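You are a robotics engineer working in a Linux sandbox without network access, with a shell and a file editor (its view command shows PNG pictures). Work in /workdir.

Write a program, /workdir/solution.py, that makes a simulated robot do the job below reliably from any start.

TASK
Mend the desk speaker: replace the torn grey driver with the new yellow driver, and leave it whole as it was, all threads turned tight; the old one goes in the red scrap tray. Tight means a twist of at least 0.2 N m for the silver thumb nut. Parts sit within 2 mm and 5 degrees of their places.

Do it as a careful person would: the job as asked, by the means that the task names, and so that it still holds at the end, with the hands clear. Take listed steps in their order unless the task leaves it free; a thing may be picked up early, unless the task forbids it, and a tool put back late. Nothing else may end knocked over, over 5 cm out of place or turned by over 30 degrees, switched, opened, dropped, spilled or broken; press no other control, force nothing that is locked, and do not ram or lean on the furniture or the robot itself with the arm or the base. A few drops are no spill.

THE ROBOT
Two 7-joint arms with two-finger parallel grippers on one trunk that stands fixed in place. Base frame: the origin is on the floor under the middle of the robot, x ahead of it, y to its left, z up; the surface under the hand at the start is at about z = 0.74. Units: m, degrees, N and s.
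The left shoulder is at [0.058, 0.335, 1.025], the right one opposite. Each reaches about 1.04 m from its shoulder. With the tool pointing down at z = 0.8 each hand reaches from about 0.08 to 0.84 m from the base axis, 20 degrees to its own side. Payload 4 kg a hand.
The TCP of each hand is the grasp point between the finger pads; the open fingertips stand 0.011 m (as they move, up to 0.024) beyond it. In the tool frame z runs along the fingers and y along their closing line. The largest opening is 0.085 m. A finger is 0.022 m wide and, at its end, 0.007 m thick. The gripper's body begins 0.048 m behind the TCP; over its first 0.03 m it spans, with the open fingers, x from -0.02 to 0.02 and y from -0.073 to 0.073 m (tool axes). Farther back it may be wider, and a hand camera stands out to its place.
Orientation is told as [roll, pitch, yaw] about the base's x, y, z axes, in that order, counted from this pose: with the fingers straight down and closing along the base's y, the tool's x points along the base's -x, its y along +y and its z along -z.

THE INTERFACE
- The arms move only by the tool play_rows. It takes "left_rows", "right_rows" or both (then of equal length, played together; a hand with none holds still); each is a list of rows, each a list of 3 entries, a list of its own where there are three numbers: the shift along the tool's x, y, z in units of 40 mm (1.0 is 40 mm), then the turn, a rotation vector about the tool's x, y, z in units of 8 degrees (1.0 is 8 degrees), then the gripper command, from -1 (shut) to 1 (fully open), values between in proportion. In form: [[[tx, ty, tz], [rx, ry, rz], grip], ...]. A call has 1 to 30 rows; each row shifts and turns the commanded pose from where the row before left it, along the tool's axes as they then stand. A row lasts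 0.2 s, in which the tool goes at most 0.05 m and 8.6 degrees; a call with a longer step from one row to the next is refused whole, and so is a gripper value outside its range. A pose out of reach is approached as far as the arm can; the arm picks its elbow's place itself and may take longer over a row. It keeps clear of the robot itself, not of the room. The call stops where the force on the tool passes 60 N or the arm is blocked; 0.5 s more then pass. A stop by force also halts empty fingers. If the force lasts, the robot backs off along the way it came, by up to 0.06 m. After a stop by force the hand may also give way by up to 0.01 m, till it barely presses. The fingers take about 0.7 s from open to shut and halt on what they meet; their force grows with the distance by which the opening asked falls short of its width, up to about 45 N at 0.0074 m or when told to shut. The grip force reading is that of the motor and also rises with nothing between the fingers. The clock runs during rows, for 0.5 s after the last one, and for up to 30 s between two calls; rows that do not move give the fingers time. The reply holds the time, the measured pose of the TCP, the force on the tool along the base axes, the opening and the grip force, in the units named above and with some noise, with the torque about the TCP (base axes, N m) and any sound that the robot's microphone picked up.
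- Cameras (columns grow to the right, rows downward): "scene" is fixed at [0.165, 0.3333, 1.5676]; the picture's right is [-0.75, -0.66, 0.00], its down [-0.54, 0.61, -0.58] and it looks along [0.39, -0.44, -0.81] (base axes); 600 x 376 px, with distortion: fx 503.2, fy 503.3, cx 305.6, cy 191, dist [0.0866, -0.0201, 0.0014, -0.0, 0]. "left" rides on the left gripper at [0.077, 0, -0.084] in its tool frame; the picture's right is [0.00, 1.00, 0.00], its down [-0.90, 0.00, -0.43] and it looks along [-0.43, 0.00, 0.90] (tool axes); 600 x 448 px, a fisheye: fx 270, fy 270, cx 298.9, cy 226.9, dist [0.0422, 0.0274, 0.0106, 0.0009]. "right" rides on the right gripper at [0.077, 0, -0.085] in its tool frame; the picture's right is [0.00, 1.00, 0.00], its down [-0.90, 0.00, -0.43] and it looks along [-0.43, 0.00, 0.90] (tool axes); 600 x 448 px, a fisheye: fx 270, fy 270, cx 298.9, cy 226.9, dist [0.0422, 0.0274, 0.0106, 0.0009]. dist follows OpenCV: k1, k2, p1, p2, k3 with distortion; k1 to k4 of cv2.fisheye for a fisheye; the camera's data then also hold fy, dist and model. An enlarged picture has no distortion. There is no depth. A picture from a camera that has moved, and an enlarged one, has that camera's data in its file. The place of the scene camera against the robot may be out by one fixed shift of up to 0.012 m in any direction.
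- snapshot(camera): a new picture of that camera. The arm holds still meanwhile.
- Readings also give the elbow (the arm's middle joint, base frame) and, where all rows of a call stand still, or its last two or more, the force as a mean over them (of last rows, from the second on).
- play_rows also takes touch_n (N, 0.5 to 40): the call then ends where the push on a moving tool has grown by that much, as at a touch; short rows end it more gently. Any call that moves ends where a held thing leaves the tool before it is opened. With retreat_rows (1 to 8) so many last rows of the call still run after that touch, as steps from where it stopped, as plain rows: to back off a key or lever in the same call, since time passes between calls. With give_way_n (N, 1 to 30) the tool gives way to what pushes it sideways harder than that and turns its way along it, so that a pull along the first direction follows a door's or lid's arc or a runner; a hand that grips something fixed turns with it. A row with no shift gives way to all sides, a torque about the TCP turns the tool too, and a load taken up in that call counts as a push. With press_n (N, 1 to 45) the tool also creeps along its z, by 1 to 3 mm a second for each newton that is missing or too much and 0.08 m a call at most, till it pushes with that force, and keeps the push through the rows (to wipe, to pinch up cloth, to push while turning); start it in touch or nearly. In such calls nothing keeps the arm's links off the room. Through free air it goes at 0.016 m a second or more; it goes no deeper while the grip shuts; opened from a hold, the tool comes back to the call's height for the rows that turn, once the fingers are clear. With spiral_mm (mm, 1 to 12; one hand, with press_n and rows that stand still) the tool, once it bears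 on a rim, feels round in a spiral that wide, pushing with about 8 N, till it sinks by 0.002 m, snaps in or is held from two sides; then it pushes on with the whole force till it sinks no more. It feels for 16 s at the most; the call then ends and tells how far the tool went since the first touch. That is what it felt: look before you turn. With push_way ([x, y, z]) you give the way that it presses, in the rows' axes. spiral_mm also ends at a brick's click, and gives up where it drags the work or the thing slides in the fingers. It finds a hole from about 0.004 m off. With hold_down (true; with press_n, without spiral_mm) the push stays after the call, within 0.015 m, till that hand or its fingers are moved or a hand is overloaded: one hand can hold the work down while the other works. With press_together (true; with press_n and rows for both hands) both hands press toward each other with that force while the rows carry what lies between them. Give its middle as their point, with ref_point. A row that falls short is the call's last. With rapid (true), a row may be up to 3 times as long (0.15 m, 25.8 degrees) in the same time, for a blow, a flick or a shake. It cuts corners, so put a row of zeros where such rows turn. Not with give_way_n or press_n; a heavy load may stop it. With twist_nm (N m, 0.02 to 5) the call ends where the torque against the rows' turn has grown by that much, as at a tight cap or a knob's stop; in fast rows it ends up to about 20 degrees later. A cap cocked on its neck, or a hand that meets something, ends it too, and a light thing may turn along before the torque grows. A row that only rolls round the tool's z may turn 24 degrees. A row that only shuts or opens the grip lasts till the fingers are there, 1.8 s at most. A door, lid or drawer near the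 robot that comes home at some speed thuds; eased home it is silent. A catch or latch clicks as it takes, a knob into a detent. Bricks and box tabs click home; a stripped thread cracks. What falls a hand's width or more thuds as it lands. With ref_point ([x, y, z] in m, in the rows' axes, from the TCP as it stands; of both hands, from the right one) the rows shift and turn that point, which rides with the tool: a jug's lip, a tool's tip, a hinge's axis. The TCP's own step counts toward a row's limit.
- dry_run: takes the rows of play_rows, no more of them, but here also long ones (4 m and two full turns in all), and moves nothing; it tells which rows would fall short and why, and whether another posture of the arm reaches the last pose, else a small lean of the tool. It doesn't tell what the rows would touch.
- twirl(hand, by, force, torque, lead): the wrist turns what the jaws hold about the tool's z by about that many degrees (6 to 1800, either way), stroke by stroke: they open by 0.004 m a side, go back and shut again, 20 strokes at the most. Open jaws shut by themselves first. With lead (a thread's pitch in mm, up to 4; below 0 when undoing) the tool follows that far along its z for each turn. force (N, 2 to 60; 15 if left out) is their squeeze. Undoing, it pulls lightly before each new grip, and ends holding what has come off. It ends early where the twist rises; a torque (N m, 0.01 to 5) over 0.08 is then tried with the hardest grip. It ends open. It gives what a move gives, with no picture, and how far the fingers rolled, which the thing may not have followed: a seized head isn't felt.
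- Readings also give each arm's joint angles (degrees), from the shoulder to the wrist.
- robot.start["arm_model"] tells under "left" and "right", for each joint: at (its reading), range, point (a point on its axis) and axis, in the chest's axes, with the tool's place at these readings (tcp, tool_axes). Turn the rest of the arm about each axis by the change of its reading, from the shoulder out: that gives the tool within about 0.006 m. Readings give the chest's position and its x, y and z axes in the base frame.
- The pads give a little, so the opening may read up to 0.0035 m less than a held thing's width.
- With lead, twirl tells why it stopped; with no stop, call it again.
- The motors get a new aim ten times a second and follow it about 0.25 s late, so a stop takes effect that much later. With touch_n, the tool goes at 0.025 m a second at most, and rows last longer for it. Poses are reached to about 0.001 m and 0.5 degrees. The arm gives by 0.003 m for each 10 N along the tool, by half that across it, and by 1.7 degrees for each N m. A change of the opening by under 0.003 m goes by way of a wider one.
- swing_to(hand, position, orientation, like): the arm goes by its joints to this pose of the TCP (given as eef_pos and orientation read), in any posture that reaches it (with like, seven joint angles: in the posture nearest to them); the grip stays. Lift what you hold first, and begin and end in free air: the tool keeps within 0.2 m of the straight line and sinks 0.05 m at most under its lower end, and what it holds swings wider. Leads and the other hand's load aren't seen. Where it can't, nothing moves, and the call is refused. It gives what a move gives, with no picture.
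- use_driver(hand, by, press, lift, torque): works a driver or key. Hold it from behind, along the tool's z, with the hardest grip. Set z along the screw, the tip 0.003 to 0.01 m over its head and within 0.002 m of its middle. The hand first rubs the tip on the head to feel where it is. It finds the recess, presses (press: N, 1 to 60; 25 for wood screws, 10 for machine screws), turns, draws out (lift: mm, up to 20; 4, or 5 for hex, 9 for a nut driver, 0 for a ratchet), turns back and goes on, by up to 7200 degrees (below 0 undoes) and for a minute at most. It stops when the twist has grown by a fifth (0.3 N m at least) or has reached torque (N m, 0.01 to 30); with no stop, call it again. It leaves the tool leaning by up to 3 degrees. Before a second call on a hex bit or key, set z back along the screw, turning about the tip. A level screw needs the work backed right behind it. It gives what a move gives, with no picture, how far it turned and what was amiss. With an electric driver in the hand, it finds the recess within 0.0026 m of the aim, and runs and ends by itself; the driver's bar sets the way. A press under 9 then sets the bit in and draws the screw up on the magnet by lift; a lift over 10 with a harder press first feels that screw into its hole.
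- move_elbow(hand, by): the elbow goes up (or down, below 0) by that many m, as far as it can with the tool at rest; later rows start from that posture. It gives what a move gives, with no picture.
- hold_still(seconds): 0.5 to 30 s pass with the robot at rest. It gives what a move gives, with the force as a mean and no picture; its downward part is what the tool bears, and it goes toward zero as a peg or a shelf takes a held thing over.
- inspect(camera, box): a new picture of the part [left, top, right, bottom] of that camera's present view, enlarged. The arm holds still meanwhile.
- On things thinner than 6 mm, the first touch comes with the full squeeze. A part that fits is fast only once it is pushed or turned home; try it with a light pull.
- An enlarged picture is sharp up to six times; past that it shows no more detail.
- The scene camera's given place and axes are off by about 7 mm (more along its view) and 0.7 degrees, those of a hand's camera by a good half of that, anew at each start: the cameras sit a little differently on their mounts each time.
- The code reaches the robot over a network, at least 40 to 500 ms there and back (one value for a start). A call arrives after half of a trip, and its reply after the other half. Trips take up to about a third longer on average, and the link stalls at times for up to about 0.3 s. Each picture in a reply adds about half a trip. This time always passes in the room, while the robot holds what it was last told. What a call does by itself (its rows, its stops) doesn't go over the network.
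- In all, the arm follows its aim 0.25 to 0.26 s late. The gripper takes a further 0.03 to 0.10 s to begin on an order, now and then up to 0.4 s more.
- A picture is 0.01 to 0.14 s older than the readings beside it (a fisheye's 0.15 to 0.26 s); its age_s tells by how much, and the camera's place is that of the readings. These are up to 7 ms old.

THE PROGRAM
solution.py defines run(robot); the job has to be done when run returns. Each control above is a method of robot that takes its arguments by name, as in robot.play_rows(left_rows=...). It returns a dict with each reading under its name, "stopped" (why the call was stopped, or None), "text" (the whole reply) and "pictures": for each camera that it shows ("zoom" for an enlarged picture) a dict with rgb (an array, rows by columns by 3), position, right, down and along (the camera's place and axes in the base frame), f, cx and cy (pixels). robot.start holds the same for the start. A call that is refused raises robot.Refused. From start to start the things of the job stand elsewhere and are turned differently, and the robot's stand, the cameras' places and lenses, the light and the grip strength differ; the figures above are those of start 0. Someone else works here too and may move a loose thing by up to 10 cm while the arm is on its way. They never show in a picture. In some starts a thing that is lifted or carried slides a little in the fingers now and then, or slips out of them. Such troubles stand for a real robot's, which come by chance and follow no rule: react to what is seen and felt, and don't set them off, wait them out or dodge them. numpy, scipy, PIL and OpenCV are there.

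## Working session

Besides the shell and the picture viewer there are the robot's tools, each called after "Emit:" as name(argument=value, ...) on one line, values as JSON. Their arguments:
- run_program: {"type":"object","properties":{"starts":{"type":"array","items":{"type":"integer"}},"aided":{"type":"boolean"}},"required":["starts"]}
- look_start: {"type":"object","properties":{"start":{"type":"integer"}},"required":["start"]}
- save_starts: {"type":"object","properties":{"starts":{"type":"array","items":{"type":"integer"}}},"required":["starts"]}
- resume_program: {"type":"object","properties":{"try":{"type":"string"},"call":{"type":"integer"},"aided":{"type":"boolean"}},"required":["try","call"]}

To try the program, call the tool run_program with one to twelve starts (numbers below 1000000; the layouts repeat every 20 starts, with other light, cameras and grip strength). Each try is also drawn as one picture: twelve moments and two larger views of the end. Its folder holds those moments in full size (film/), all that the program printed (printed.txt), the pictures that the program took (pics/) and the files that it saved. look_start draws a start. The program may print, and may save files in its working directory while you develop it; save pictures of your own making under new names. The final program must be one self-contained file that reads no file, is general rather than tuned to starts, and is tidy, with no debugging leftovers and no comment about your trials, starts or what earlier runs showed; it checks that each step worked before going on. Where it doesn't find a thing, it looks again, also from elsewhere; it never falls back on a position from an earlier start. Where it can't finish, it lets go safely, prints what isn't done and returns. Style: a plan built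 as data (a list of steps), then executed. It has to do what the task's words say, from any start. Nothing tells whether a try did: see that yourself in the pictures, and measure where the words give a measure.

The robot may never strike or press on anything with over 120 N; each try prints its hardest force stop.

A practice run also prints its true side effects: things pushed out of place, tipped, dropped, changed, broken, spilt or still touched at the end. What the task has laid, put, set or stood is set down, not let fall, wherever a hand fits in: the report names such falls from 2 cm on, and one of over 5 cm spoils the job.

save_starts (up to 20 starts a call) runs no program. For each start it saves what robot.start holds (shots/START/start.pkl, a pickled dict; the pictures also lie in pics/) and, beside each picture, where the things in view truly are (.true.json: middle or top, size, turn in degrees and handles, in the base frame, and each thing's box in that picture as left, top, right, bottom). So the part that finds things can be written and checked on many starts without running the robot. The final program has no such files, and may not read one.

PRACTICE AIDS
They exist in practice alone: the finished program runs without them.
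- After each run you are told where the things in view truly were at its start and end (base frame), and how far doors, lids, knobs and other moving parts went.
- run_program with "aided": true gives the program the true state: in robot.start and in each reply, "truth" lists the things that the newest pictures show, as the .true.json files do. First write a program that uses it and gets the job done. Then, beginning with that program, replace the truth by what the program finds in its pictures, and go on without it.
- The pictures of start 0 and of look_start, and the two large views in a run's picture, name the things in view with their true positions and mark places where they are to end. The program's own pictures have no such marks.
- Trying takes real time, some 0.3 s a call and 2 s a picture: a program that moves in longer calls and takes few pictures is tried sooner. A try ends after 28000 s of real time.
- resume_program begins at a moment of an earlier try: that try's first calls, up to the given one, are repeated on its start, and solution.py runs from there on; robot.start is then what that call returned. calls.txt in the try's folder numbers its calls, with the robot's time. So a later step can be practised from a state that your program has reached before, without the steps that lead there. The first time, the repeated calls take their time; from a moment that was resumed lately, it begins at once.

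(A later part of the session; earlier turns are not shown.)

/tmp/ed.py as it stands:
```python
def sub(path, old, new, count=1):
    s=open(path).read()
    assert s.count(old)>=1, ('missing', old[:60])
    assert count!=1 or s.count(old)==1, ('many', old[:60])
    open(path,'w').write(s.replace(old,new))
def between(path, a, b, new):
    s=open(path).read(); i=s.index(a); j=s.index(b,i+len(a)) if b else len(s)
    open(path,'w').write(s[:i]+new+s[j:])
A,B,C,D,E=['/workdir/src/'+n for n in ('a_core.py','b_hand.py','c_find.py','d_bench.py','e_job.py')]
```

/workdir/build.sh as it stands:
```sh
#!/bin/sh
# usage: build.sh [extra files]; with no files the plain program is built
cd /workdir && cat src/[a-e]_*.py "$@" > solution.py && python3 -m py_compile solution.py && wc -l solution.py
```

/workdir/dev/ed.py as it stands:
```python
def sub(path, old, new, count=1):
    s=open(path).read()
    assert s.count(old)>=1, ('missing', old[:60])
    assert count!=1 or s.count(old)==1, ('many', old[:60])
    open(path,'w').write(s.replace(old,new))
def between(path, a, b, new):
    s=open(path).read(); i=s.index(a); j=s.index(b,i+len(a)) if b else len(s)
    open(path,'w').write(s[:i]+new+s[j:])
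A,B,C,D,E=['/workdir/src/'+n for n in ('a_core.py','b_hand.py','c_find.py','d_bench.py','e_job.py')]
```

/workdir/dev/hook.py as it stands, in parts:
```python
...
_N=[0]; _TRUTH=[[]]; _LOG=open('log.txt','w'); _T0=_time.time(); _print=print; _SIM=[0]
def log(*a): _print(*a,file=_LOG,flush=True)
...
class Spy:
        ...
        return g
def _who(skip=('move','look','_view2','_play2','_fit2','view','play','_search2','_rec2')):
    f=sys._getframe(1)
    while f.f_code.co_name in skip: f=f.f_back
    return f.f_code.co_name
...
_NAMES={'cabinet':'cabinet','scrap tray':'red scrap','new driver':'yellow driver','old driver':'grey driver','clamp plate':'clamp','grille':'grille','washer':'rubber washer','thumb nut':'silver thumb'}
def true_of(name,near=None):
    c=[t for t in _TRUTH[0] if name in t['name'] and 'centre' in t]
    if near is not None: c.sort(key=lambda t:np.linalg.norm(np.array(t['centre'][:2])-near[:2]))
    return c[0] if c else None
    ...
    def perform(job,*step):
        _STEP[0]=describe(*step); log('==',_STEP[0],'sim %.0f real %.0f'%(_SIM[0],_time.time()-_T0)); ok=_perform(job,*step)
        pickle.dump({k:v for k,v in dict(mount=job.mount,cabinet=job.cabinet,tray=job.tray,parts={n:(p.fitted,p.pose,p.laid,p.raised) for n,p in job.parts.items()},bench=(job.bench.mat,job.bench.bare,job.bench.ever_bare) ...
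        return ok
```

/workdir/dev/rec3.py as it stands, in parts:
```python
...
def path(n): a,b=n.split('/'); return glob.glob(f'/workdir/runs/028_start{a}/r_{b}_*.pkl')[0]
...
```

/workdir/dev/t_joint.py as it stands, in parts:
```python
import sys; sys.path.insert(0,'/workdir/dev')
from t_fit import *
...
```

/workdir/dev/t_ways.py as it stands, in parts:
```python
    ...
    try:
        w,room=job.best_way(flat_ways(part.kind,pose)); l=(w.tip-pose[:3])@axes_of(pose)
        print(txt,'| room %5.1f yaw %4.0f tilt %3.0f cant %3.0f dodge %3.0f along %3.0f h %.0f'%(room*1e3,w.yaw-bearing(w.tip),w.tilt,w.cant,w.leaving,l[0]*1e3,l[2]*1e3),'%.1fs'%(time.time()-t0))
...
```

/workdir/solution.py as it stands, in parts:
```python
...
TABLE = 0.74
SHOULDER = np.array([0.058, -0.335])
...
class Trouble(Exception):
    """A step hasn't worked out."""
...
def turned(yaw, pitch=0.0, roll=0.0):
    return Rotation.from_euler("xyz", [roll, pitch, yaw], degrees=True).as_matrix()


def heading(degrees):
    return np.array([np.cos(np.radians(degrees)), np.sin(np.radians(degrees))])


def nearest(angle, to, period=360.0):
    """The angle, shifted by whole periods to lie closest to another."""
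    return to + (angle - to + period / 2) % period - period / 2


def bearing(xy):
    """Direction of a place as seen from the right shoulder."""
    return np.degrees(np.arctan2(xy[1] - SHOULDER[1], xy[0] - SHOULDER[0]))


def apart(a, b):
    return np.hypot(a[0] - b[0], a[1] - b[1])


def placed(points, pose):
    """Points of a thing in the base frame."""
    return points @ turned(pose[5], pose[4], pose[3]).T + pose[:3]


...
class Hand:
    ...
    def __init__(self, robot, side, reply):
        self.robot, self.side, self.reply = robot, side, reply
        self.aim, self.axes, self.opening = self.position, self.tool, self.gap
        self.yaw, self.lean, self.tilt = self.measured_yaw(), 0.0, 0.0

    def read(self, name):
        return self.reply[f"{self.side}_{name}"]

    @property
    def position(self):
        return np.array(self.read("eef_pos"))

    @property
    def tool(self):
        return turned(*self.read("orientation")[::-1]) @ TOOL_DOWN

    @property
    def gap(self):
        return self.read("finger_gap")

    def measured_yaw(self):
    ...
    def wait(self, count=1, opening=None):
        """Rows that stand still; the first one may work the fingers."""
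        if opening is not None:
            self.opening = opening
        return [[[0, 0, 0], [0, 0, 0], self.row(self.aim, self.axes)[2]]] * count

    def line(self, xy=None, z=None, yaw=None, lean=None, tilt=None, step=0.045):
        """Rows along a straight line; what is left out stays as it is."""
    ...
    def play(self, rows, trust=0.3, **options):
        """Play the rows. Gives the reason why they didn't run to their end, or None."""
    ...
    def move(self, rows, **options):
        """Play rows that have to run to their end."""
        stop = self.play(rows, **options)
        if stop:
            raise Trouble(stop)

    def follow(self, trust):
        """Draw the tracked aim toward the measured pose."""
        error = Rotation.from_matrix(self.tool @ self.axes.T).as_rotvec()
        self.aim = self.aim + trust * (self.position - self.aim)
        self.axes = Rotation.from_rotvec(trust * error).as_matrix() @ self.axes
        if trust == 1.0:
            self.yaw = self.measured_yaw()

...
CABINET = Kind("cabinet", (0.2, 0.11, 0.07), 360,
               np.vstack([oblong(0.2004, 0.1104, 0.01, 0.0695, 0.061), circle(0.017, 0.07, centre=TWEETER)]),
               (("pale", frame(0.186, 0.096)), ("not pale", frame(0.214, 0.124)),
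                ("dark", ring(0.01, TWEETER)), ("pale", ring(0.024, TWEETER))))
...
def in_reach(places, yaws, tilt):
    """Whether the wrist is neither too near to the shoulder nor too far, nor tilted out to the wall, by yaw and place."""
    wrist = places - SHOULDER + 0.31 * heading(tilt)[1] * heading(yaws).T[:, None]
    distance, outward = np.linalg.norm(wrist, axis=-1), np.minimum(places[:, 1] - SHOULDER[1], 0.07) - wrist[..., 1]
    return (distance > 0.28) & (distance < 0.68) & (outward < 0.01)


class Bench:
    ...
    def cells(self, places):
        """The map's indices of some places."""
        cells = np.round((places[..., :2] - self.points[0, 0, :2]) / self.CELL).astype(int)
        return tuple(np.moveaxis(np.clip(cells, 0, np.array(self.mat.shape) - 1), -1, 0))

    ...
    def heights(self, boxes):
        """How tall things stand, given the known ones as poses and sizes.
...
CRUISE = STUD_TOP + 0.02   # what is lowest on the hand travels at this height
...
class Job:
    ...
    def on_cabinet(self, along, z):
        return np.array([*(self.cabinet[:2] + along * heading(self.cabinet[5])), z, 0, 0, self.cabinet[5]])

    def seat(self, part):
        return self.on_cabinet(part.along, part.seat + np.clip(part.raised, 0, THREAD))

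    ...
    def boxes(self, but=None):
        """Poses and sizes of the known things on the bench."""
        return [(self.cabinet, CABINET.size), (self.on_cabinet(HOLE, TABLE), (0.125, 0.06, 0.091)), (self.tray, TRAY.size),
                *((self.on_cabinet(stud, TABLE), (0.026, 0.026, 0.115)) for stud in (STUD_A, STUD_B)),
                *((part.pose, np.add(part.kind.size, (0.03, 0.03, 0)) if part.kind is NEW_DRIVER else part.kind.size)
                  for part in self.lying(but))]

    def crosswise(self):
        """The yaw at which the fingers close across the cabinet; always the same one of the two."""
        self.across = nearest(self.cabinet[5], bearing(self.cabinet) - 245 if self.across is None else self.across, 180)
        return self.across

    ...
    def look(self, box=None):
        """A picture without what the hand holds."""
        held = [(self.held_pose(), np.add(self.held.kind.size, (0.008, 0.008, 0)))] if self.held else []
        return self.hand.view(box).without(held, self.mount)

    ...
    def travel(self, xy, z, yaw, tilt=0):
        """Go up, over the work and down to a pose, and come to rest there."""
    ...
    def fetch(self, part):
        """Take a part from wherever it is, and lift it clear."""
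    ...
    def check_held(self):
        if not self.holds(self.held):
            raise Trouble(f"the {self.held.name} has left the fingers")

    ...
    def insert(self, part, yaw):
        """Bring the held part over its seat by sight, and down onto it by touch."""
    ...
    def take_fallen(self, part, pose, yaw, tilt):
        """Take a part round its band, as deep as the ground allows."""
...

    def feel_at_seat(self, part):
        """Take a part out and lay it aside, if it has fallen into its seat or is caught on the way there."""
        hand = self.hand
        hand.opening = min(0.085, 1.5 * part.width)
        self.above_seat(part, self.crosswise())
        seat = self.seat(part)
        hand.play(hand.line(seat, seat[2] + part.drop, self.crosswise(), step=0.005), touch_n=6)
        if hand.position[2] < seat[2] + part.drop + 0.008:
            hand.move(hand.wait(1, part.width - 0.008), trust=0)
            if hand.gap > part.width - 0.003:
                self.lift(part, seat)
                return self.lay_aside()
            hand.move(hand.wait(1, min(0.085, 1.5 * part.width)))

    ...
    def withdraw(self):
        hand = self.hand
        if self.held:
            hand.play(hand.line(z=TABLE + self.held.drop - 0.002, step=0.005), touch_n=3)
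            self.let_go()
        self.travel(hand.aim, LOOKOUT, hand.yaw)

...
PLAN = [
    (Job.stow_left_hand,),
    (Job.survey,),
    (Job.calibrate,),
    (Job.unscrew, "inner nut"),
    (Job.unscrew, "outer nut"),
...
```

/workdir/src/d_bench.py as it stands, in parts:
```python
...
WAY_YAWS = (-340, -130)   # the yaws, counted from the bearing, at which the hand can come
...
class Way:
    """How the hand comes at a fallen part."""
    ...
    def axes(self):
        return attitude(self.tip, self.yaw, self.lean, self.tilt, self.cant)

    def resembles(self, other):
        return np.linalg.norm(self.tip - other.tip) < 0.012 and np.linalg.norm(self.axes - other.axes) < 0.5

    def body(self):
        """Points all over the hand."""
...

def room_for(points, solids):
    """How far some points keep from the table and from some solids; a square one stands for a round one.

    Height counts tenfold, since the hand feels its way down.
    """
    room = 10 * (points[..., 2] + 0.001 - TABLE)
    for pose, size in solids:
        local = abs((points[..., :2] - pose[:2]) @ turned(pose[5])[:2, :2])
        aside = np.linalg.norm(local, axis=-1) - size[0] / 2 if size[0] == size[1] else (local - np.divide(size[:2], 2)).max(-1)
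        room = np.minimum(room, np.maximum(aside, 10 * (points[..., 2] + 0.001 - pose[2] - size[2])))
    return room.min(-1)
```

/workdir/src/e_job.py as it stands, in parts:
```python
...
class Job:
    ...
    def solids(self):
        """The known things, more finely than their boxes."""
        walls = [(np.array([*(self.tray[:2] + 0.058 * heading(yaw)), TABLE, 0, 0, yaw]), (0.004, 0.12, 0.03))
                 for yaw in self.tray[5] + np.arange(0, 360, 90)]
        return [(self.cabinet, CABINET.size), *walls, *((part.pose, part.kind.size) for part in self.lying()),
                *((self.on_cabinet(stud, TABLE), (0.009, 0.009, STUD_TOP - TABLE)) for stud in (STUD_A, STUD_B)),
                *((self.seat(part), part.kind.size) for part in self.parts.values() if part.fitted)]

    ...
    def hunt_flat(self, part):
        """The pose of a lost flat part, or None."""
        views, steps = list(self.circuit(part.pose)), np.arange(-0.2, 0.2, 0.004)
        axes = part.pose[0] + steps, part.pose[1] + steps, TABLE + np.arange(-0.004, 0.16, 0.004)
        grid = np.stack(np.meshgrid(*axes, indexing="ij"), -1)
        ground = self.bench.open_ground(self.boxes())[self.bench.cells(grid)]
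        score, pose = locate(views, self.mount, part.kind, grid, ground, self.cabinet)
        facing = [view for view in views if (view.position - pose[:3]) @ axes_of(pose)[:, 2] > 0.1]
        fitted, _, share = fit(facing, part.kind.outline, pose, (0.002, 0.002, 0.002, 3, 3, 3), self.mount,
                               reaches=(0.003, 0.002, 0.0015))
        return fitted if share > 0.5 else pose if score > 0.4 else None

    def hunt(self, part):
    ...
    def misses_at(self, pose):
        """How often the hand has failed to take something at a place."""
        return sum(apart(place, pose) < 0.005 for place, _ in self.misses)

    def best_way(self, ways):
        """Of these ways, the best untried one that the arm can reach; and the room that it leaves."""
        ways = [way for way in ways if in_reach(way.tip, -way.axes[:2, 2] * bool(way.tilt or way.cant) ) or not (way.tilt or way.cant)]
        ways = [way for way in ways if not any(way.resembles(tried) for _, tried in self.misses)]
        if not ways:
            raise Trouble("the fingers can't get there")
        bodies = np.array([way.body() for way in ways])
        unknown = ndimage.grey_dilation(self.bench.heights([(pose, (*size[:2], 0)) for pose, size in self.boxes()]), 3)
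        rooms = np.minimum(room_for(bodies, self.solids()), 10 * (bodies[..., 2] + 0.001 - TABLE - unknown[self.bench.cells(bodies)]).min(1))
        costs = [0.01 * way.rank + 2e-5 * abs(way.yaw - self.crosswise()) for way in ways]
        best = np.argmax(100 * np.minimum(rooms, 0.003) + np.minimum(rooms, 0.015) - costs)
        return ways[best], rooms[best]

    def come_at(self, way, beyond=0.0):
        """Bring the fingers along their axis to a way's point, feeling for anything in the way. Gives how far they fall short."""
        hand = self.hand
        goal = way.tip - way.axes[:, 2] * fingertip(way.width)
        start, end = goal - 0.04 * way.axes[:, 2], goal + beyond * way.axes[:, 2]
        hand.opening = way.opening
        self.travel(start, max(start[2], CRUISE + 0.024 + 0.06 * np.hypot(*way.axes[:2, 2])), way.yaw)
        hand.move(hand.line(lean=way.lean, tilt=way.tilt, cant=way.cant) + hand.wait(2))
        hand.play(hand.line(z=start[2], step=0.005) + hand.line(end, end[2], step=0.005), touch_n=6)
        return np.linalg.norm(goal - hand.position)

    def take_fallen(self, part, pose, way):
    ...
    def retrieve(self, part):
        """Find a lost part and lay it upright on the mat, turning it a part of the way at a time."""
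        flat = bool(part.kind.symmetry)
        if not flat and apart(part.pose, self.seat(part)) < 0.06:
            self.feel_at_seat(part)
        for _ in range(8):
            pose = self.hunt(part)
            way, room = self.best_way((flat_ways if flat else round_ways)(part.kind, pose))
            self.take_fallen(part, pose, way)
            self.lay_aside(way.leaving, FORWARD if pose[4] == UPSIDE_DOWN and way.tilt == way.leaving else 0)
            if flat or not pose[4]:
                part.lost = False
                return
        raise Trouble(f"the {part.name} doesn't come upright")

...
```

```bash
cd /workdir; cat > /tmp/e3.py <<'EOF'
import sys; sys.path.insert(0,'/workdir/dev')
from ed import *
between(E,'    def best_way(self, ways):','    def come_at','''    def room(self, points, solids):
        """How far each set of points keeps from these solids and from whatever stands where no ground was seen."""
        known = [*self.boxes(), *((part.pose, part.kind.size) for part in self.parts.values() if part.lost)]
        unknown = ndimage.grey_dilation(self.bench.heights([(pose, (*size[:2], 0)) for pose, size in known]), 3)
        return room_for(points, solids, TABLE + unknown[self.bench.cells(points)])

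    def best_way(self, ways):
        """Of these ways, the best untried one that the arm can reach, or None; and the room that it leaves."""
        ways = [way for way in ways if way.reachable and not any(way.resembles(tried) for _, tried in self.misses)]
        if not ways:
            return None, -1.0
        rooms = self.room(np.array([way.body() for way in ways]), self.solids())
        costs = [0.01 * way.rank + 2e-5 * abs(way.yaw - self.crosswise()) for way in ways]
        best = np.argmax(100 * np.minimum(rooms, 0.003) + np.minimum(rooms, 0.015) - costs)
        return ways[best], rooms[best]

''')
sub(E,'''    def feel_at_seat(self, part):''','''    def drag(self, part, pose):
        """Draw a part out into the open, with the shut fingertips pressed on it."""
        hand = self.hand
        rim = placed(np.insert(part.kind.outline[:, :2], 2, 0, 1), pose) * (1, 1, 0) + (0, 0, TABLE + 0.004)
        shifts = np.insert(0.055 * heading(np.arange(0, 360, 15)).T, 2, 0, 1)
        paths = rim + shifts[:, None, None] * np.linspace(0.25, 1, 4)[:, None, None]
        rooms = self.room(paths, [(self.cabinet, CABINET.size)]) + 0.4 * self.room(paths, self.solids())
        shift = shifts[rooms.sum(1).argmax()]
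        way, _ = self.best_way(pressing_ways(placed(np.array([0, 0, part.kind.size[2]]), pose) + 0.1 * shift))
        if way is None or self.come_at(way, 0.008) > 0.015:
            raise Trouble(f"the fingers can't get at the {part.name}")
        hand.play(hand.line(hand.aim + shift, step=0.004), trust=1.0, press_n=3)
        hand.move(hand.line(z=hand.aim[2] + 0.02, step=0.01))
        part.pose = pose + (*shift, 0, 0, 0)

    def feel_at_seat(self, part):''')
sub(E,'''            self.take_fallen(part, pose, way)
''','''            if (room < 0 or self.misses_at(pose) > 1) and pose[2] < TABLE + 0.04:
                self.drag(part, pose)
                continue
            if way is None:
                raise Trouble(f"the fingers can't get at the {part.name}")
            self.take_fallen(part, pose, way)
''')
sub(E,'''        return fitted if share > 0.5 else pose if score > 0.4 else None
''','''        if share > 0.5:
            pose = fitted
        elif score < 0.38:
            return None
        lowest = placed(np.insert(part.kind.outline[:, :2], 2, 0, 1), pose)[:, 2].min()
        return pose + (0, 0, np.clip(TABLE - lowest, 0.0005, 0.002), 0, 0, 0)
''')
sub(E,'''        return np.linalg.norm(goal - hand.position)
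''','''        return np.linalg.norm(goal - hand.position)
''')
sub(D,'''    def resembles(self, other):''','''    @property
    def reachable(self):
        return not (self.tilt or self.cant) or in_reach(self.tip, -self.axes[:2, 2])

    def resembles(self, other):''')
sub(D,'''def room_for(points, solids):
    """How far some points keep from the table and from some solids; a square one stands for a round one.
''','''def pressing_ways(point):
    """Ways to set the shut fingertips on a point."""
    for yaw, tilt in product(bearing(point) + np.arange(*WAY_YAWS, 10), (0, 12, -12, 24, -24)):
        yield Way(point + (0, 0, 0.011 * abs(heading(tilt)[1])), yaw, tilt, 0, 0, 0, abs(tilt) / 12)


def room_for(points, solids, ground):
    """How far each set of points keeps from the ground and from some solids; a square one stands for a round one.
''')
sub(D,"room = 10 * (points[..., 2] + 0.001 - TABLE)","room = 10 * (points[..., 2] + 0.001 - ground)")

sub('/workdir/dev/hook.py',"skip=('move','look',","skip=('move','look','circuit',")
EOF
python3 /tmp/e3.py
cat > dev/lab.py <<'EOF'


def fling(job,part,rng):
    h=job.hand; seat=job.seat(part)
    job.travel(seat,CRUISE+part.drop,job.crosswise())
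    while True:
        way=heading(rng.uniform(0,360)); end=seat[:2]+0.17*way
        if .3<end[0]<.58 and apart(end,SHOULDER)>.3: break
    yaw=np.clip(h.yaw+rng.uniform(-70,70),bearing(end)-340,bearing(end)-170)
    rows=h.line(end,yaw=yaw,step=rng.uniform(.02,.04))
    k=int(rng.uniform(0,.5)*len(rows)); h.opening=part.width+0.02; g=h.wait()[0][2]
    rows=[[r[0],r[1],r[2] if i<k else g] for i,r in enumerate(rows)][:k+4]
    h.play(rows,tag='fling'); h.follow(1.0); h.play(h.wait(1,0)+h.wait(6),tag='fling')
def by_wall(job,part,rng):
    h=job.hand
    while True:
        side=rng.choice([-1,1]); xy=job.on_cabinet(rng.uniform(-.06,.04),0)[:2]+side*(0.055+rng.uniform(.3,.65)*part.width)*heading(job.cabinet[5]+90)
        if .3<xy[0]<.58 and apart(xy,SHOULDER)>.3: break
    job.travel(xy,CRUISE+part.drop,job.crosswise()+rng.uniform(-12,12))
    h.play(h.wait(1,part.width+.02)+h.wait(3),tag='fling'); h.play(h.wait(1,0)+h.wait(4),tag='fling')
def on_mat(job,part,rng):
    h=job.hand; ok=job.bench.bare&job.bench.mat
    free=job.bench.points[ok&(ndimage.distance_transform_edt(ok)>8)][:,:2]; d=np.linalg.norm(free-SHOULDER,axis=1)
    free=free[(d<.6)&(d>.34)&(free[:,0]<.5)&(free[:,0]>.34)&(np.linalg.norm(free-job.cabinet[:2],axis=1)<.27)]
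    xy=free[rng.integers(len(free))]; d=heading(rng.uniform(0,360))*0.008
    job.travel(xy-d,CRUISE+part.drop,bearing(xy)-270)
    h.move(h.line(tilt=rng.choice([-20,0,0,20]))); h.opening=part.width+0.02
    h.play(h.line(xy+d,step=0.008)+h.wait(2)); h.play(h.wait(1,0)+h.wait(8))
def rel(job,t):
    if not t: return None
    c=np.array(t['centre']); l=(c[:2]-job.cabinet[:2])@turned(job.cabinet[5])[:2,:2]
    return '(%.0f,%.0f,%.0f t%d y%.0f)'%(l[0]*1e3,l[1]*1e3,(c[2]-TABLE)*1e3,t['tilt'],nearest(t['yaw']-job.cabinet[5],0,180))
def lab(job,name,drops,rng):
    part=job.parts[name]
    for drop in drops:
        state=[0]
        def dropped(job,part):
            if not state[0]: job.fetch(part); state[0]=1; drop(job,part,rng); job.check_held()
        t=_SIM[0]; ok=perform(job,dropped,name)
        job.travel(job.hand.aim,CRUISE+.05,job.hand.yaw); job.look()
        tr=true_of(_NAMES[part.kind.name],job.seat(part) if part.pose is None else part.pose)
        _print('LAB',name,'ok' if ok else 'FAILED','%.0fs'%(_SIM[0]-t),' '.join(_SEEN),'=> tilt',tr and tr['tilt'],'off %.0f'%(1e3*apart(tr['centre'],part.pose)) if tr else ''); _SEEN.clear()
        if not ok: raise SystemExit
_pr=print
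def print(*a):
    if 'has left the fingers' in a[0] and a[0].startswith('dropped') and not _SEEN: log('##',*a)
    else: _pr(*a)
_SEEN=[]; _hunt=Job.hunt
def _hunt2(s,part):
    n=_N[0]
    try: p=_hunt(s,part)
    except Trouble: _SEEN.append('| %d unseen %s'%(n,rel(s,true_of(_NAMES[part.kind.name],part.pose)))); raise
    t=true_of(_NAMES[part.kind.name],p)
    _SEEN.append('| %d %s p%d e%.0f'%(n,rel(s,t),p[4],1e3*apart(p,t['centre']) if t else -1)); log('      FOUND',p,t and (t['centre'],t['tilt']),'calls',_N[0]-n)
    pickle.dump(dict(pose=p,name=part.name,cabinet=s.cabinet,tray=s.tray,parts={k:(p.fitted,p.pose,p.laid,p.lost) for k,p in s.parts.items()},bench=(s.bench.mat,s.bench.bare,s.bench.ever_bare),first=n),open('h_%03d.pkl'%_N[0],'wb'))
    return p
Job.hunt=_hunt2
_way=Job.best_way
def _way2(s,ways):
    w,room=_way(s,ways); _SEEN.append('%s r%.0f'%(w and '%s%d/%d>%d'%('' if w.width else 'DRAG ',w.tilt,w.cant,w.leaving),room*1e3)); log('      WAY',w,room); return w,room
Job.best_way=_way2
_locate=locate
def locate(*a):
    t0=_time.time(); s,p=_locate(*a); log('      LOCATE %.2f'%s,p,'%.1fs'%(_time.time()-t0)); return s,p
def begin(robot):
    job=Job(robot); return job,np.random.default_rng(int(abs(robot.start['right_eef_pos'][1])*1e4))
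EOF
cat > dev/exp038.py <<'EOF'
ATTEMPTS=4
def run(robot):
    job,rng=begin(robot)
    for step in PLAN[:7]:
        if not perform(job,*step): return
    try:
        lab(job,'grille',[by_wall,fling,fling],rng)
        lab(job,'clamp plate',[by_wall,fling],rng)
    except SystemExit: pass
    job.withdraw()
EOF
sed -i 's/best_way(flat_ways(part.kind,pose))/best_way(flat_ways(part.kind,pose)) if setattr(part,"pose",pose) is None else 0/' dev/t_ways.py; (cd dev; python3 t_ways.py | sed -n 3,7p)
./build.sh dev/hook.py dev/lab.py dev/exp038.py; python3 -m pyflakes solution.py 2>/dev/null | head
```

```text
0  grill3 sh0.53 loc [-37. -84.] z  0 r   1 p   0 y  -3 | room -26.5 yaw -319 tilt  30 cant   1 dodge  30 along  36 h 6 0.2s
1  clamp2 sh0.55 loc [-42. -89.] z -2 r   1 p   0 y  -1 | room -19.0 yaw -174 tilt -30 cant  -1 dodge -30 along  36 h 5 0.1s
1  grill1 sh0.79 loc [-174.  -16.] z -2 r  -0 p  -0 y  40 | room -355.1 yaw -310 tilt -15 cant   0 dodge -15 along -18 h 10 0.1s
11 clamp3 sh0.68 loc [-30. 135.] z  7 r  -0 p   9 y  -2 | room   8.8 yaw -155 tilt   9 cant  -0 dodge   0 along   0 h -4 0.1s
11 clamp4 sh0.66 loc [64. 64.] z 29 r  68 p  -1 y  -0 | room -1920.5 yaw -290 tilt  15 cant  73 dodge  45 along -36 h 10 0.1s
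1762 solution.py
```

Emit:
run_program(starts=[0,1,5], aided=true)

```text
start 0: the program ran to its end; ended at 716 s after 319 calls; force stops 0; side effects: none; picture: runs/038_start0/film.png
truly, at the start (base frame, m): wooden speaker cabinet middle [0.513, -0.054, 0.796], turned -93.0 degrees; new yellow driver middle [0.542, -0.27, 0.758], turned -107.0 degrees; black clamp plate middle [0.514, -0.03, 0.82], turned -93.0 degrees; silver grille middle [0.514, -0.03, 0.826], turned -93.0 degrees; red rubber washer middle [0.516, 0.017, 0.835], turned -93.0 degrees; red rubber washer middle [0.511, -0.077, 0.835], turned -93.0 degrees; silver thumb nut middle [0.516, 0.017, 0.847], turned -93.0 degrees; silver thumb nut middle [0.511, -0.077, 0.847], turned -93.0 degrees; torn grey driver middle [0.514, -0.03, 0.8], turned -93.0 degrees; scrap top [0.61, 0.205, 0.744], turned -90.0 degrees; red scrap tray middle [0.61, 0.205, 0.755], turned -90.0 degrees; desk speaker leaflet middle [0.716, -0.103, 0.873], turned -89.0 degrees; red silicone pad middle [0.425, 0.405, 0.744], turned 0.0 degrees; press plate middle [0.595, 0.415, 0.757], turned -90.0 degrees; yellow buffer middle [0.442, 0.55, 0.746], turned -90.0 degrees; black thumb nut middle [0.382, 0.539, 0.747], turned -90.0 degrees
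truly, at the end (base frame, m): wooden speaker cabinet middle [0.514, -0.054, 0.796], turned -93.0 degrees; new yellow driver middle [0.542, -0.27, 0.758], turned -107.0 degrees; black clamp plate middle [0.389, 0.09, 0.742], turned -70.0 degrees; silver grille middle [0.409, -0.24, 0.745], turned 139.0 degrees; red rubber washer middle [0.452, 0.151, 0.744], turned 1.0 degrees; red rubber washer middle [0.49, -0.19, 0.744], turned -90.0 degrees; silver thumb nut middle [0.501, 0.15, 0.747], turned -128.0 degrees; silver thumb nut middle [0.337, -0.114, 0.747], turned 55.0 degrees; torn grey driver middle [0.515, -0.03, 0.8], turned -93.0 degrees; scrap top [0.61, 0.205, 0.744], turned -90.0 degrees; red silicone pad middle [0.425, 0.405, 0.744], turned 0.0 degrees; black thumb nut middle [0.382, 0.539, 0.747], turned -90.0 degrees; yellow buffer middle [0.442, 0.55, 0.746], turned -90.0 degrees; black thumb nut middle [0.382, 0.601, 0.747], turned -90.0 degrees; red scrap tray middle [0.61, 0.205, 0.755], turned -90.0 degrees; yellow buffer middle [0.442, 0.605, 0.746], turned -90.0 degrees
LAB grille ok 74s | 125 (-16,-142,5 t180 y50) p0 e1 0/0>0 r16 => tilt 180 off 1
LAB grille ok 70s | 161 (-8,-133,5 t0 y9) p0 e1 0/0>0 r5 => tilt 0 off 1
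LAB grille ok 78s | 197 (-106,-91,5 t0 y-42) p0 e1 15/0>15 r5 => tilt 0 off 1
LAB clamp plate ok 117s | 235 (-42,-89,2 t0 y1) p0 e1 30/-1>30 r-17 DRAG 0/0>0 r6 | 256 (-53,-130,2 t0 y2) p0 e1 0/0>0 r4 => tilt 0 off 2
LAB clamp plate ok 74s | 292 (28,-44,75 t16 y-10) p3 e1 -3/-16>0 r15 => tilt 0 off 1

start 1: the program ran to its end; ended at 908 s after 436 calls; force stops 0; side effects: none; picture: runs/038_start1/film.png
truly, at the start (base frame, m): wooden speaker cabinet middle [0.435, -0.152, 0.796], turned -135.0 degrees; new yellow driver middle [0.447, -0.336, 0.758], turned -103.0 degrees; black clamp plate middle [0.452, -0.135, 0.82], turned -135.0 degrees; silver grille middle [0.452, -0.135, 0.826], turned -135.0 degrees; red rubber washer middle [0.486, -0.102, 0.835], turned -135.0 degrees; red rubber washer middle [0.419, -0.169, 0.835], turned -135.0 degrees; silver thumb nut middle [0.486, -0.102, 0.847], turned -135.0 degrees; silver thumb nut middle [0.419, -0.169, 0.847], turned -135.0 degrees; torn grey driver middle [0.452, -0.135, 0.8], turned -135.0 degrees; scrap top [0.51, 0.105, 0.744], turned -90.0 degrees; red scrap tray middle [0.51, 0.105, 0.755], turned -90.0 degrees; desk speaker leaflet middle [0.671, -0.181, 0.873], turned -91.0 degrees; press plate middle [0.495, 0.315, 0.757], turned -90.0 degrees; red silicone pad middle [0.325, 0.305, 0.744], turned 0.0 degrees
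truly, at the end (base frame, m): wooden speaker cabinet middle [0.433, -0.153, 0.796], turned -133.0 degrees; new yellow driver middle [0.43, -0.349, 0.758], turned -114.0 degrees; black clamp plate middle [0.438, -0.205, 0.815], turned 17.0 degrees; silver grille middle [0.301, 0.09, 0.745], turned -130.0 degrees; red rubber washer middle [0.272, -0.02, 0.744], turned -151.0 degrees; red rubber washer middle [0.33, -0.26, 0.744], turned 61.0 degrees; silver thumb nut middle [0.29, -0.09, 0.747], turned -5.0 degrees; silver thumb nut middle [0.529, -0.343, 0.747], turned -28.0 degrees; torn grey driver middle [0.45, -0.136, 0.8], turned -133.0 degrees; scrap top [0.51, 0.105, 0.744], turned -90.0 degrees; desk speaker leaflet middle [0.673, -0.181, 0.873], turned -91.0 degrees; yellow buffer middle [0.342, 0.45, 0.746], turned -90.0 degrees; black thumb nut middle [0.282, 0.439, 0.747], turned -90.0 degrees; black thumb nut middle [0.282, 0.501, 0.747], turned -90.0 degrees; yellow buffer middle [0.342, 0.505, 0.746], turned -90.0 degrees; red silicone pad middle [0.325, 0.305, 0.744], turned 0.0 degrees
LAB grille ok 158s | 130 (-10,96,13 t162 y9) p0 e3 14/18>15 r-39 DRAG 0/0>0 r21 | 151 (29,136,13 t162 y2) p0 e2 0/17>0 r-5 DRAG 0/0>0 r38 | 172 (66,174,13 t162 y-5) p0 e2 0/17>0 r12 => tilt 180 off 0
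LAB grille ok 115s | 208 (-4,94,5 t180 y-1) p0 e1 0/0>0 r-27 DRAG 24/0>0 r-6 | 230 (13,124,4 t180 y-3) p0 e0 0/0>0 r1 => tilt 180 off 0
LAB grille ok 72s | 266 (-40,-114,5 t0 y11) p0 e0 -30/0>-30 r2 => tilt 0 off 0
746 dropped clamp plate: the fingers haven't closed on the clamp plate
LAB clamp plate ok 158s | 304 (-3,106,2 t0 y2) p0 e1 0/0>0 r-20 DRAG 24/0>0 r-8 | 326 (19,131,2 t0 y2) p0 e1 0/0>0 r6 | 349 (17,133,2 t0 y5) p0 e0 0/0>0 r5 => tilt 0 off 1
846 dropped clamp plate: the cabinet can't be found
875 dropped clamp plate: the cabinet can't be found
904 dropped clamp plate: the cabinet can't be found
LAB clamp plate FAILED 106s  => tilt 10 off 62

start 5: the program ran to its end; ended at 889 s after 411 calls; force stops 0; side effects: none; picture: runs/038_start5/film.png
truly, at the start (base frame, m): wooden speaker cabinet middle [0.386, -0.219, 0.796], turned -65.0 degrees; new yellow driver middle [0.512, -0.338, 0.758], turned -90.0 degrees; black clamp plate middle [0.375, -0.197, 0.82], turned -65.0 degrees; silver grille middle [0.375, -0.197, 0.826], turned -65.0 degrees; red rubber washer middle [0.355, -0.155, 0.835], turned -65.0 degrees; red rubber washer middle [0.396, -0.24, 0.835], turned -65.0 degrees; silver thumb nut middle [0.355, -0.155, 0.847], turned -65.0 degrees; silver thumb nut middle [0.396, -0.24, 0.847], turned -65.0 degrees; torn grey driver middle [0.375, -0.197, 0.8], turned -65.0 degrees; scrap top [0.428, 0.063, 0.744], turned 55.0 degrees; desk speaker leaflet middle [0.668, -0.147, 0.873], turned -88.0 degrees; red scrap tray middle [0.428, 0.063, 0.755], turned 55.0 degrees
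truly, at the end (base frame, m): wooden speaker cabinet middle [0.383, -0.22, 0.796], turned -61.0 degrees; new yellow driver middle [0.512, -0.338, 0.758], turned -90.0 degrees; black clamp plate middle [0.31, -0.04, 0.742], turned -30.0 degrees; silver grille middle [0.492, -0.07, 0.745], turned -111.0 degrees; red rubber washer middle [0.251, -0.091, 0.744], turned -65.0 degrees; red rubber washer middle [0.341, -0.371, 0.744], turned -131.0 degrees; silver thumb nut middle [0.409, -0.059, 0.747], turned 35.0 degrees; silver thumb nut middle [0.4, -0.38, 0.747], turned -45.0 degrees; torn grey driver middle [0.371, -0.199, 0.8], turned -61.0 degrees; scrap top [0.428, 0.063, 0.744], turned 55.0 degrees; red scrap tray middle [0.428, 0.063, 0.755], turned 55.0 degrees; red silicone pad middle [0.325, 0.355, 0.744], turned 0.0 degrees; black thumb nut middle [0.282, 0.489, 0.747], turned -90.0 degrees; yellow buffer middle [0.342, 0.5, 0.746], turned -90.0 degrees; black thumb nut middle [0.282, 0.551, 0.747], turned -90.0 degrees; yellow buffer middle [0.342, 0.555, 0.746], turned -90.0 degrees
407 dropped grille: the fingers haven't closed on the grille
LAB grille ok 164s | 129 (-43,87,5 t0 y1) p0 e1 45/0>45 r-16 DRAG 0/0>0 r17 | 150 (-23,127,5 t0 y1) p0 e1 0/0>0 r5 | 173 (-22,148,5 t0 y2) p0 e0 0/0>0 r18 => tilt 0 off 1
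LAB grille ok 117s | 209 (29,87,5 t0 y-1) p0 e0 0/0>0 r-34 DRAG 0/0>0 r17 | 230 (17,134,5 t0 y-1) p0 e1 0/0>0 r9 => tilt 0 off 1
LAB grille ok 70s | 266 (-26,1,103 t17 y-0) p13 e2 13/10>0 r41 => tilt 0 off 0
759 dropped clamp plate: stopped in row 1 (right hand): the held thing left the tool; the commanded pose is now the measured one
LAB clamp plate ok 164s | 304 (24,137,8 t172 y-43) p2 e1 -2/7>0 r-9 DRAG 0/0>0 r22 | 325 (-15,167,8 t169 y-53) p0 e0 14/-10>15 r5 | 348 (-31,156,9 t171 y-54) p4 e1 -4/6>0 r18 => tilt 180 off 1
LAB clamp plate ok 72s | 384 (-39,13,98 t155 y1) p23 e0 -23/10>0 r29 => tilt 180 off 1
```

```bash
cd /workdir; show(){ awk -v a=$2 -v b=$3 '{ if ($1 ~ /^[0-9]+$/) n=$1; if (n>=a && n<=b) print }' runs/$1/log.txt | grep -v "view \|search\|fit .* scrap" | cut -c1-230; }; show 038_start1 320 348 | grep -v travel; echo; show 038_start5 165 172;  echo; show 038_start5 318 347 | grep -v travel; grep -h "fit .* cabinet" runs/038_start5/log.txt | cut -c1-130 | tail -14
```

```text
322 come_at     692.0 [ 0.5339 -0.2148  0.9204] y-327 e [0.9 0.3 0.1] [-0.2 -0.1  0.2] F [0.0, 0.1, -0.3] T -0.03 g 0.0 39.9 j7 -128.6 el -0.0642  
324 come_at     699.8 [ 0.5182 -0.2248  0.7662] y-327 e [1.4 0.9 3.2] [-0.1 -0.3  0.2] F [0.9, 1.4, 4.7] T 0.01 g 0.0 40.4 j7 -125.2 el -0.0354  
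325 drag        703.1 [ 0.5173 -0.2805  0.7666] y-327 e [ 0.1 -0.   2.6] [-0.1 -0.2  0.2] F [0.1, 0.3, 0.2] T 0.0 g 0.0 39.9 j7 -119.0 el -0.0569  
326 drag        704.3 [ 0.5176 -0.2804  0.786 ] y-327 e [ 0.3  0.1 -0.6] [0.4 0.1 0. ] F [-0.9, 0.1, -0.7] T -0.03 g 0.0 40.1 j7 -118.8 el -0.0602  
      LOCATE 0.61 [   0.5135   -0.257     0.7369    0.4767    0.8423 -131.0059] 4.1s
      fit 342_hunt_flat clamp plate [   0.5142   -0.2581    0.738     0.1188    0.1248 -131.9515] moved [ 0.7 -1.1  1.1] share 0.71 err [-0.8 -1.1] z 0.74 yaw -132.0 tilt 0 mount [-0.0022 -0.002  -0.0006  0.3817 -0.002   0.2742]
      FOUND [   0.5142   -0.2581    0.74      0.1188    0.1248 -131.9515] ([0.515, -0.257, 0.742], 0) calls 16
      WAY Way(tip=array([ 0.5022, -0.2715,  0.7399]), yaw=np.float64(-131.9514879232277), tilt=np.float64(0.12482595478400454), cant=np.float64(0.11875497753141002), width=0.06, opening=0.073, rank=np.float64(3.004160865159467), l
344 come_at     737.0 [ 0.5022 -0.2727  0.8953] y-132 e [ 0.1 -0.8 -0.6] [0.1 0.  0.2] F [-1.1, 0.3, 0.2] T 0.0 g 0.0732 0.1 j7 11.2 el -0.4446  
345 come_at     743.4 [ 0.5016 -0.2716  0.7598] y-132 e [-0.5 -0.1  1. ] [0.1 0.1 0.2] F [0.1, -0.9, -0.6] T -0.03 g 0.0732 0.1 j7 1.1 el -0.4301  
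346 lift        745.8 [ 0.5043 -0.2701  0.7677] y-132 e [2.3 1.4 8.6] [-0.2 -0.1  0.1] F [-0.9, 1.5, 14.7] T -0.01 g 0.0 40.3 j7 1.5 el -0.4282  
## dropped clamp plate: the fingers haven't closed on the clamp plate
347 free_hand   747.2 [ 0.5046 -0.2701  0.7682] y-132 e [0.3 0.  0.5] [ 0.  0. -0.] F [0.0, 0.5, 0.5] T -0.03 g 0.013 0.2 j7 1.6 el -0.4291  
      fit 349_vantages cabinet [  0.4334  -0.1525   0.74     0.       0.     226.457 ] moved [-1.6 -1.1  0. ] share 0.99 err [0.4 0.5] z 0.74 yaw -133.0 tilt 0

165 travel      391.4 [ 0.3552 -0.0064  0.9589] y-297 e [-1.3 -1.5 -1.1] [0.1 0.2 0.1] F [1.0, -0.4, 0.0] T 0.0 g 0.0851 0.0 j7 -115.6 el -0.0033  
      LOCATE 0.64 [  0.4861  -0.139    0.7364  -0.4675  -1.4668 -58.6164] 3.4s
      fit 166_hunt_flat grille [  0.4856  -0.1393   0.7379  -0.0993   0.035  -59.0751] moved [-0.5 -0.3  1.5] share 0.85 err [ 0.6 -0.3] z 0.74 yaw -60.0 tilt 0 mount [-0.001  -0.0013 -0.003  -0.054  -0.0347 -0.4257]
      FOUND [  0.4856  -0.1393   0.7399  -0.0993   0.035  -59.0751] ([0.485, -0.139, 0.745], 0) calls 16
      WAY Way(tip=array([ 0.4856, -0.1393,  0.7449]), yaw=np.float64(-239.0750810322553), tilt=np.float64(-0.034962979074562445), cant=np.float64(0.09934580271369492), width=0.057, opening=0.07, rank=np.float64(2.0011654326358186)
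167 travel      398.1 [ 0.4853 -0.1376  0.8962] y-239 e [-0.4  1.6  0.1] [ 0.1 -0.1  0.2] F [0.4, -0.2, -0.7] T -0.01 g 0.0701 0.0 j7 -43.1 el -0.0635  
168 come_at     399.3 [ 0.4852 -0.1376  0.8961] y-239 e [-0.4  1.1 -0. ] [ 0.1 -0.2  0.2] F [-0.5, 0.3, 0.4] T -0.01 g 0.0701 0.1 j7 -43.1 el -0.0635  
169 come_at     405.6 [ 0.4856 -0.1394  0.7655] y-239 e [-0.  -0.1  1.1] [ 0.  -0.1  0.1] F [-0.3, 0.5, 0.7] T 0.0 g 0.0701 0.1 j7 -33.7 el -0.0332  
170 lift        407.2 [ 0.4876 -0.14    0.7727] y-239 e [ 2.  -0.7  7.9] [ 0.2 -0.3 -0. ] F [-2.0, -1.1, 14.6] T 0.04 g 0.0001 26.1 j7 -34.1 el -0.0346  
## dropped grille: the fingers haven't closed on the grille
171 free_hand   408.8 [ 0.488  -0.1399  0.7732] y-239 e [0.4 0.1 0.5] [-0.1  0.2  0. ] F [0.5, 0.4, 1.6] T -0.01 g 0.0127 0.0 j7 -34.4 el -0.0346  
172 travel      413.3 [ 0.4689 -0.2176  1.0377] y-169 e [-1.1  1.9 -2.3] [-0.1  0.3  0.1] F [-0.4, 0.1, 0.5] T -0.02 g 0.0127 0.0 j7 -0.2 el -0.2819  
      fit 173_vantages cabinet [  0.3837  -0.2199   0.74     0.       0.     299.062 ] moved [-1.2 -2.3  0. ] share 0.91 err [-0.3 -0.9] z 0.74 yaw -62.0 tilt 0

      LOCATE 0.54 [   0.5136   -0.1718    0.7425   -4.8587    3.2865 -102.9805] 3.8s
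      fit 320_hunt_flat clamp plate [   0.5144   -0.1722    0.7442   -7.5004    2.8342 -103.0209] moved [ 0.8 -0.4  1.7] share 0.72 err [0.4 0.8] z 0.739 yaw -103.0 tilt 172 mount [-0.001  -0.0013 -0.003  -0.054  -0.0347 -0.4257]
      FOUND [   0.5144   -0.1722    0.7462   -7.5004    2.8342 -103.0209] ([0.514, -0.173, 0.748], 172) calls 16
      WAY Way(tip=array([ 0.5063, -0.2072,  0.7444]), yaw=np.float64(-283.02091278052234), tilt=np.float64(-2.8341848341199243), cant=np.float64(7.5003561518906965), width=0.06, opening=0.073, rank=np.float64(4.0944728278039975), 
      WAY Way(tip=array([ 0.5149, -0.167 ,  0.7502]), yaw=np.float64(-239.8149230728014), tilt=0, cant=0, width=0, opening=0, rank=0.0, leaving=0) 0.02163791881886543
322 come_at     705.2 [ 0.5133 -0.1646  0.8978] y-240 e [-0.9  1.5  1.5] [0.  0.  0.1] F [0.0, -0.1, -0.1] T -0.03 g 0.0 35.2 j7 -48.6 el -0.1184  
323 come_at     711.4 [ 0.5149 -0.1674  0.7727] y-240 e [-0.  -0.4  6.5] [0.  0.  0.1] F [-0.3, 0.4, 1.4] T -0.02 g 0.0 35.3 j7 -40.2 el -0.0922 STOP  the force on the tool changed by as much as was asked; the  
324 drag        714.8 [ 0.5154 -0.1136  0.7728] y-240 e [ 0.5 -1.2  0.1] [0.  0.  0.1] F [-0.1, -2.1, 2.8] T 0.04 g 0.0 34.6 j7 -48.0 el -0.0689  
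325 drag        716.1 [ 0.5159 -0.1121  0.7912] y-240 e [ 0.5  1.5 -1.6] [0. 0. 0.] F [0.5, 0.5, -0.5] T 0.03 g 0.0 35.0 j7 -49.3 el -0.0708  
      LOCATE 0.58 [   0.5213   -0.1264    0.741    -8.543     0.8255 -115.2129] 3.7s
      fit 341_hunt_flat clamp plate [   0.521    -0.1252    0.7436  -10.0544    0.1088 -112.4338] moved [-0.3  1.1  2.6] share 0.74 err [-0.  -0.2] z 0.74 yaw -113.0 tilt 169 mount [-0.001  -0.0013 -0.003  -0.054  -0.0347 -0.4257]
      FOUND [   0.521    -0.1252    0.7454  -10.0544    0.1088 -112.4338] ([0.521, -0.125, 0.748], 169) calls 16
      WAY Way(tip=array([ 0.508 , -0.1588,  0.7501]), yaw=np.float64(-115.11347309671726), tilt=np.float64(14.873038506688523), cant=np.float64(-10.406693319142802), width=0.06, opening=0.073, rank=np.float64(6.995767950222951), l
343 come_at     750.7 [ 0.5112 -0.1764  0.915 ] y-115 e [ 0.5  0.  -0. ] [-0.1  0.   0.1] F [0.4, -0.1, 0.1] T -0.03 g 0.0732 0.0 j7 28.1 el -0.4873  
344 come_at     757.3 [ 0.5119 -0.1656  0.7675] y-115 e [ 2.8 -1.  -0.5] [-0.2  0.1  0.2] F [0.4, 0.5, 0.3] T -0.03 g 0.0732 0.0 j7 23.7 el -0.4711  
345 lift        759.0 [ 0.5137 -0.1659  0.7701] y-115 e [ 3.8 -1.   2.3] [-0.2 -0.1  0.1] F [0.2, -1.2, 5.3] T -0.01 g 0.0 36.7 j7 23.9 el -0.47 STOP  the held thing left the tool; the commanded pose is now the 
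## dropped clamp plate: stopped in row 1 (right hand): the held thing left the tool; the commanded pose is now the measured one
346 free_hand   760.5 [ 0.5135 -0.1661  0.7702] y-115 e [-0.2 -0.2  0.1] [ 0. -0. -0.] F [0.5, -0.1, 0.5] T 0.04 g 0.0126 0.4 j7 23.9 el -0.47  
      fit 348_vantages cabinet [  0.383   -0.2205   0.74     0.       0.     299.7871] moved [-1.2 -0.8  0. ] share 0.86 err [-0.  -0.5] z 0.74 yaw -61.0 tilt 0
      fit 011_calibrate cabinet [  0.3858  -0.2191   0.74     0.       0.     295.8279] moved [-0.1  0.9  0. ] share 0.95 err [-0.
      fit 013_above_seat cabinet [  0.386   -0.219    0.74     0.       0.     295.8548] moved [0.2 0.1 0. ] share 0.96 err [0. 0.
      fit 056_above_seat cabinet [  0.3851  -0.2188   0.74     0.       0.     297.743 ] moved [-0.9  0.2  0. ] share 1.00 err [1.
      fit 099_above_seat cabinet [  0.3839  -0.219    0.74     0.       0.     298.6011] moved [-1.2 -0.3  0. ] share 1.00 err [-0
      fit 109_above_seat cabinet [  0.3847  -0.2189   0.74     0.       0.     298.6298] moved [0.8 0.1 0. ] share 1.00 err [0.7 0
      fit 119_above_seat cabinet [  0.3845  -0.2193   0.74     0.       0.     298.6861] moved [-0.2 -0.4  0. ] share 1.00 err [ 0
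      fit 129_vantages cabinet [  0.3847  -0.2195   0.74     0.       0.     298.6106] moved [-1.6 -1.7  0. ] share 0.81 err [ 0.7
      fit 173_vantages cabinet [  0.3837  -0.2199   0.74     0.       0.     299.062 ] moved [-1.2 -2.3  0. ] share 0.91 err [-0.3
      fit 209_vantages cabinet [  0.3838  -0.2199   0.74     0.       0.     299.1438] moved [-0.9 -0.3  0. ] share 0.87 err [-0.2
      fit 266_vantages cabinet [  0.3842  -0.22     0.74     0.       0.     299.0539] moved [-1.   0.2  0. ] share 0.85 err [ 0.2
      fit 294_above_seat cabinet [  0.3831  -0.2198   0.74     0.       0.     299.3599] moved [-1.1  0.2  0. ] share 1.00 err [0.
      fit 304_vantages cabinet [  0.3831  -0.2204   0.74     0.       0.     299.6767] moved [-2.9 -1.2  0. ] share 0.89 err [ 0.1
      fit 348_vantages cabinet [  0.383   -0.2205   0.74     0.       0.     299.7871] moved [-1.2 -0.8  0. ] share 0.86 err [-0. 
      fit 384_vantages cabinet [  0.3833  -0.2202   0.74     0.       0.     299.4794] moved [-2.9 -0.7  0. ] share 0.74 err [ 0.3
```

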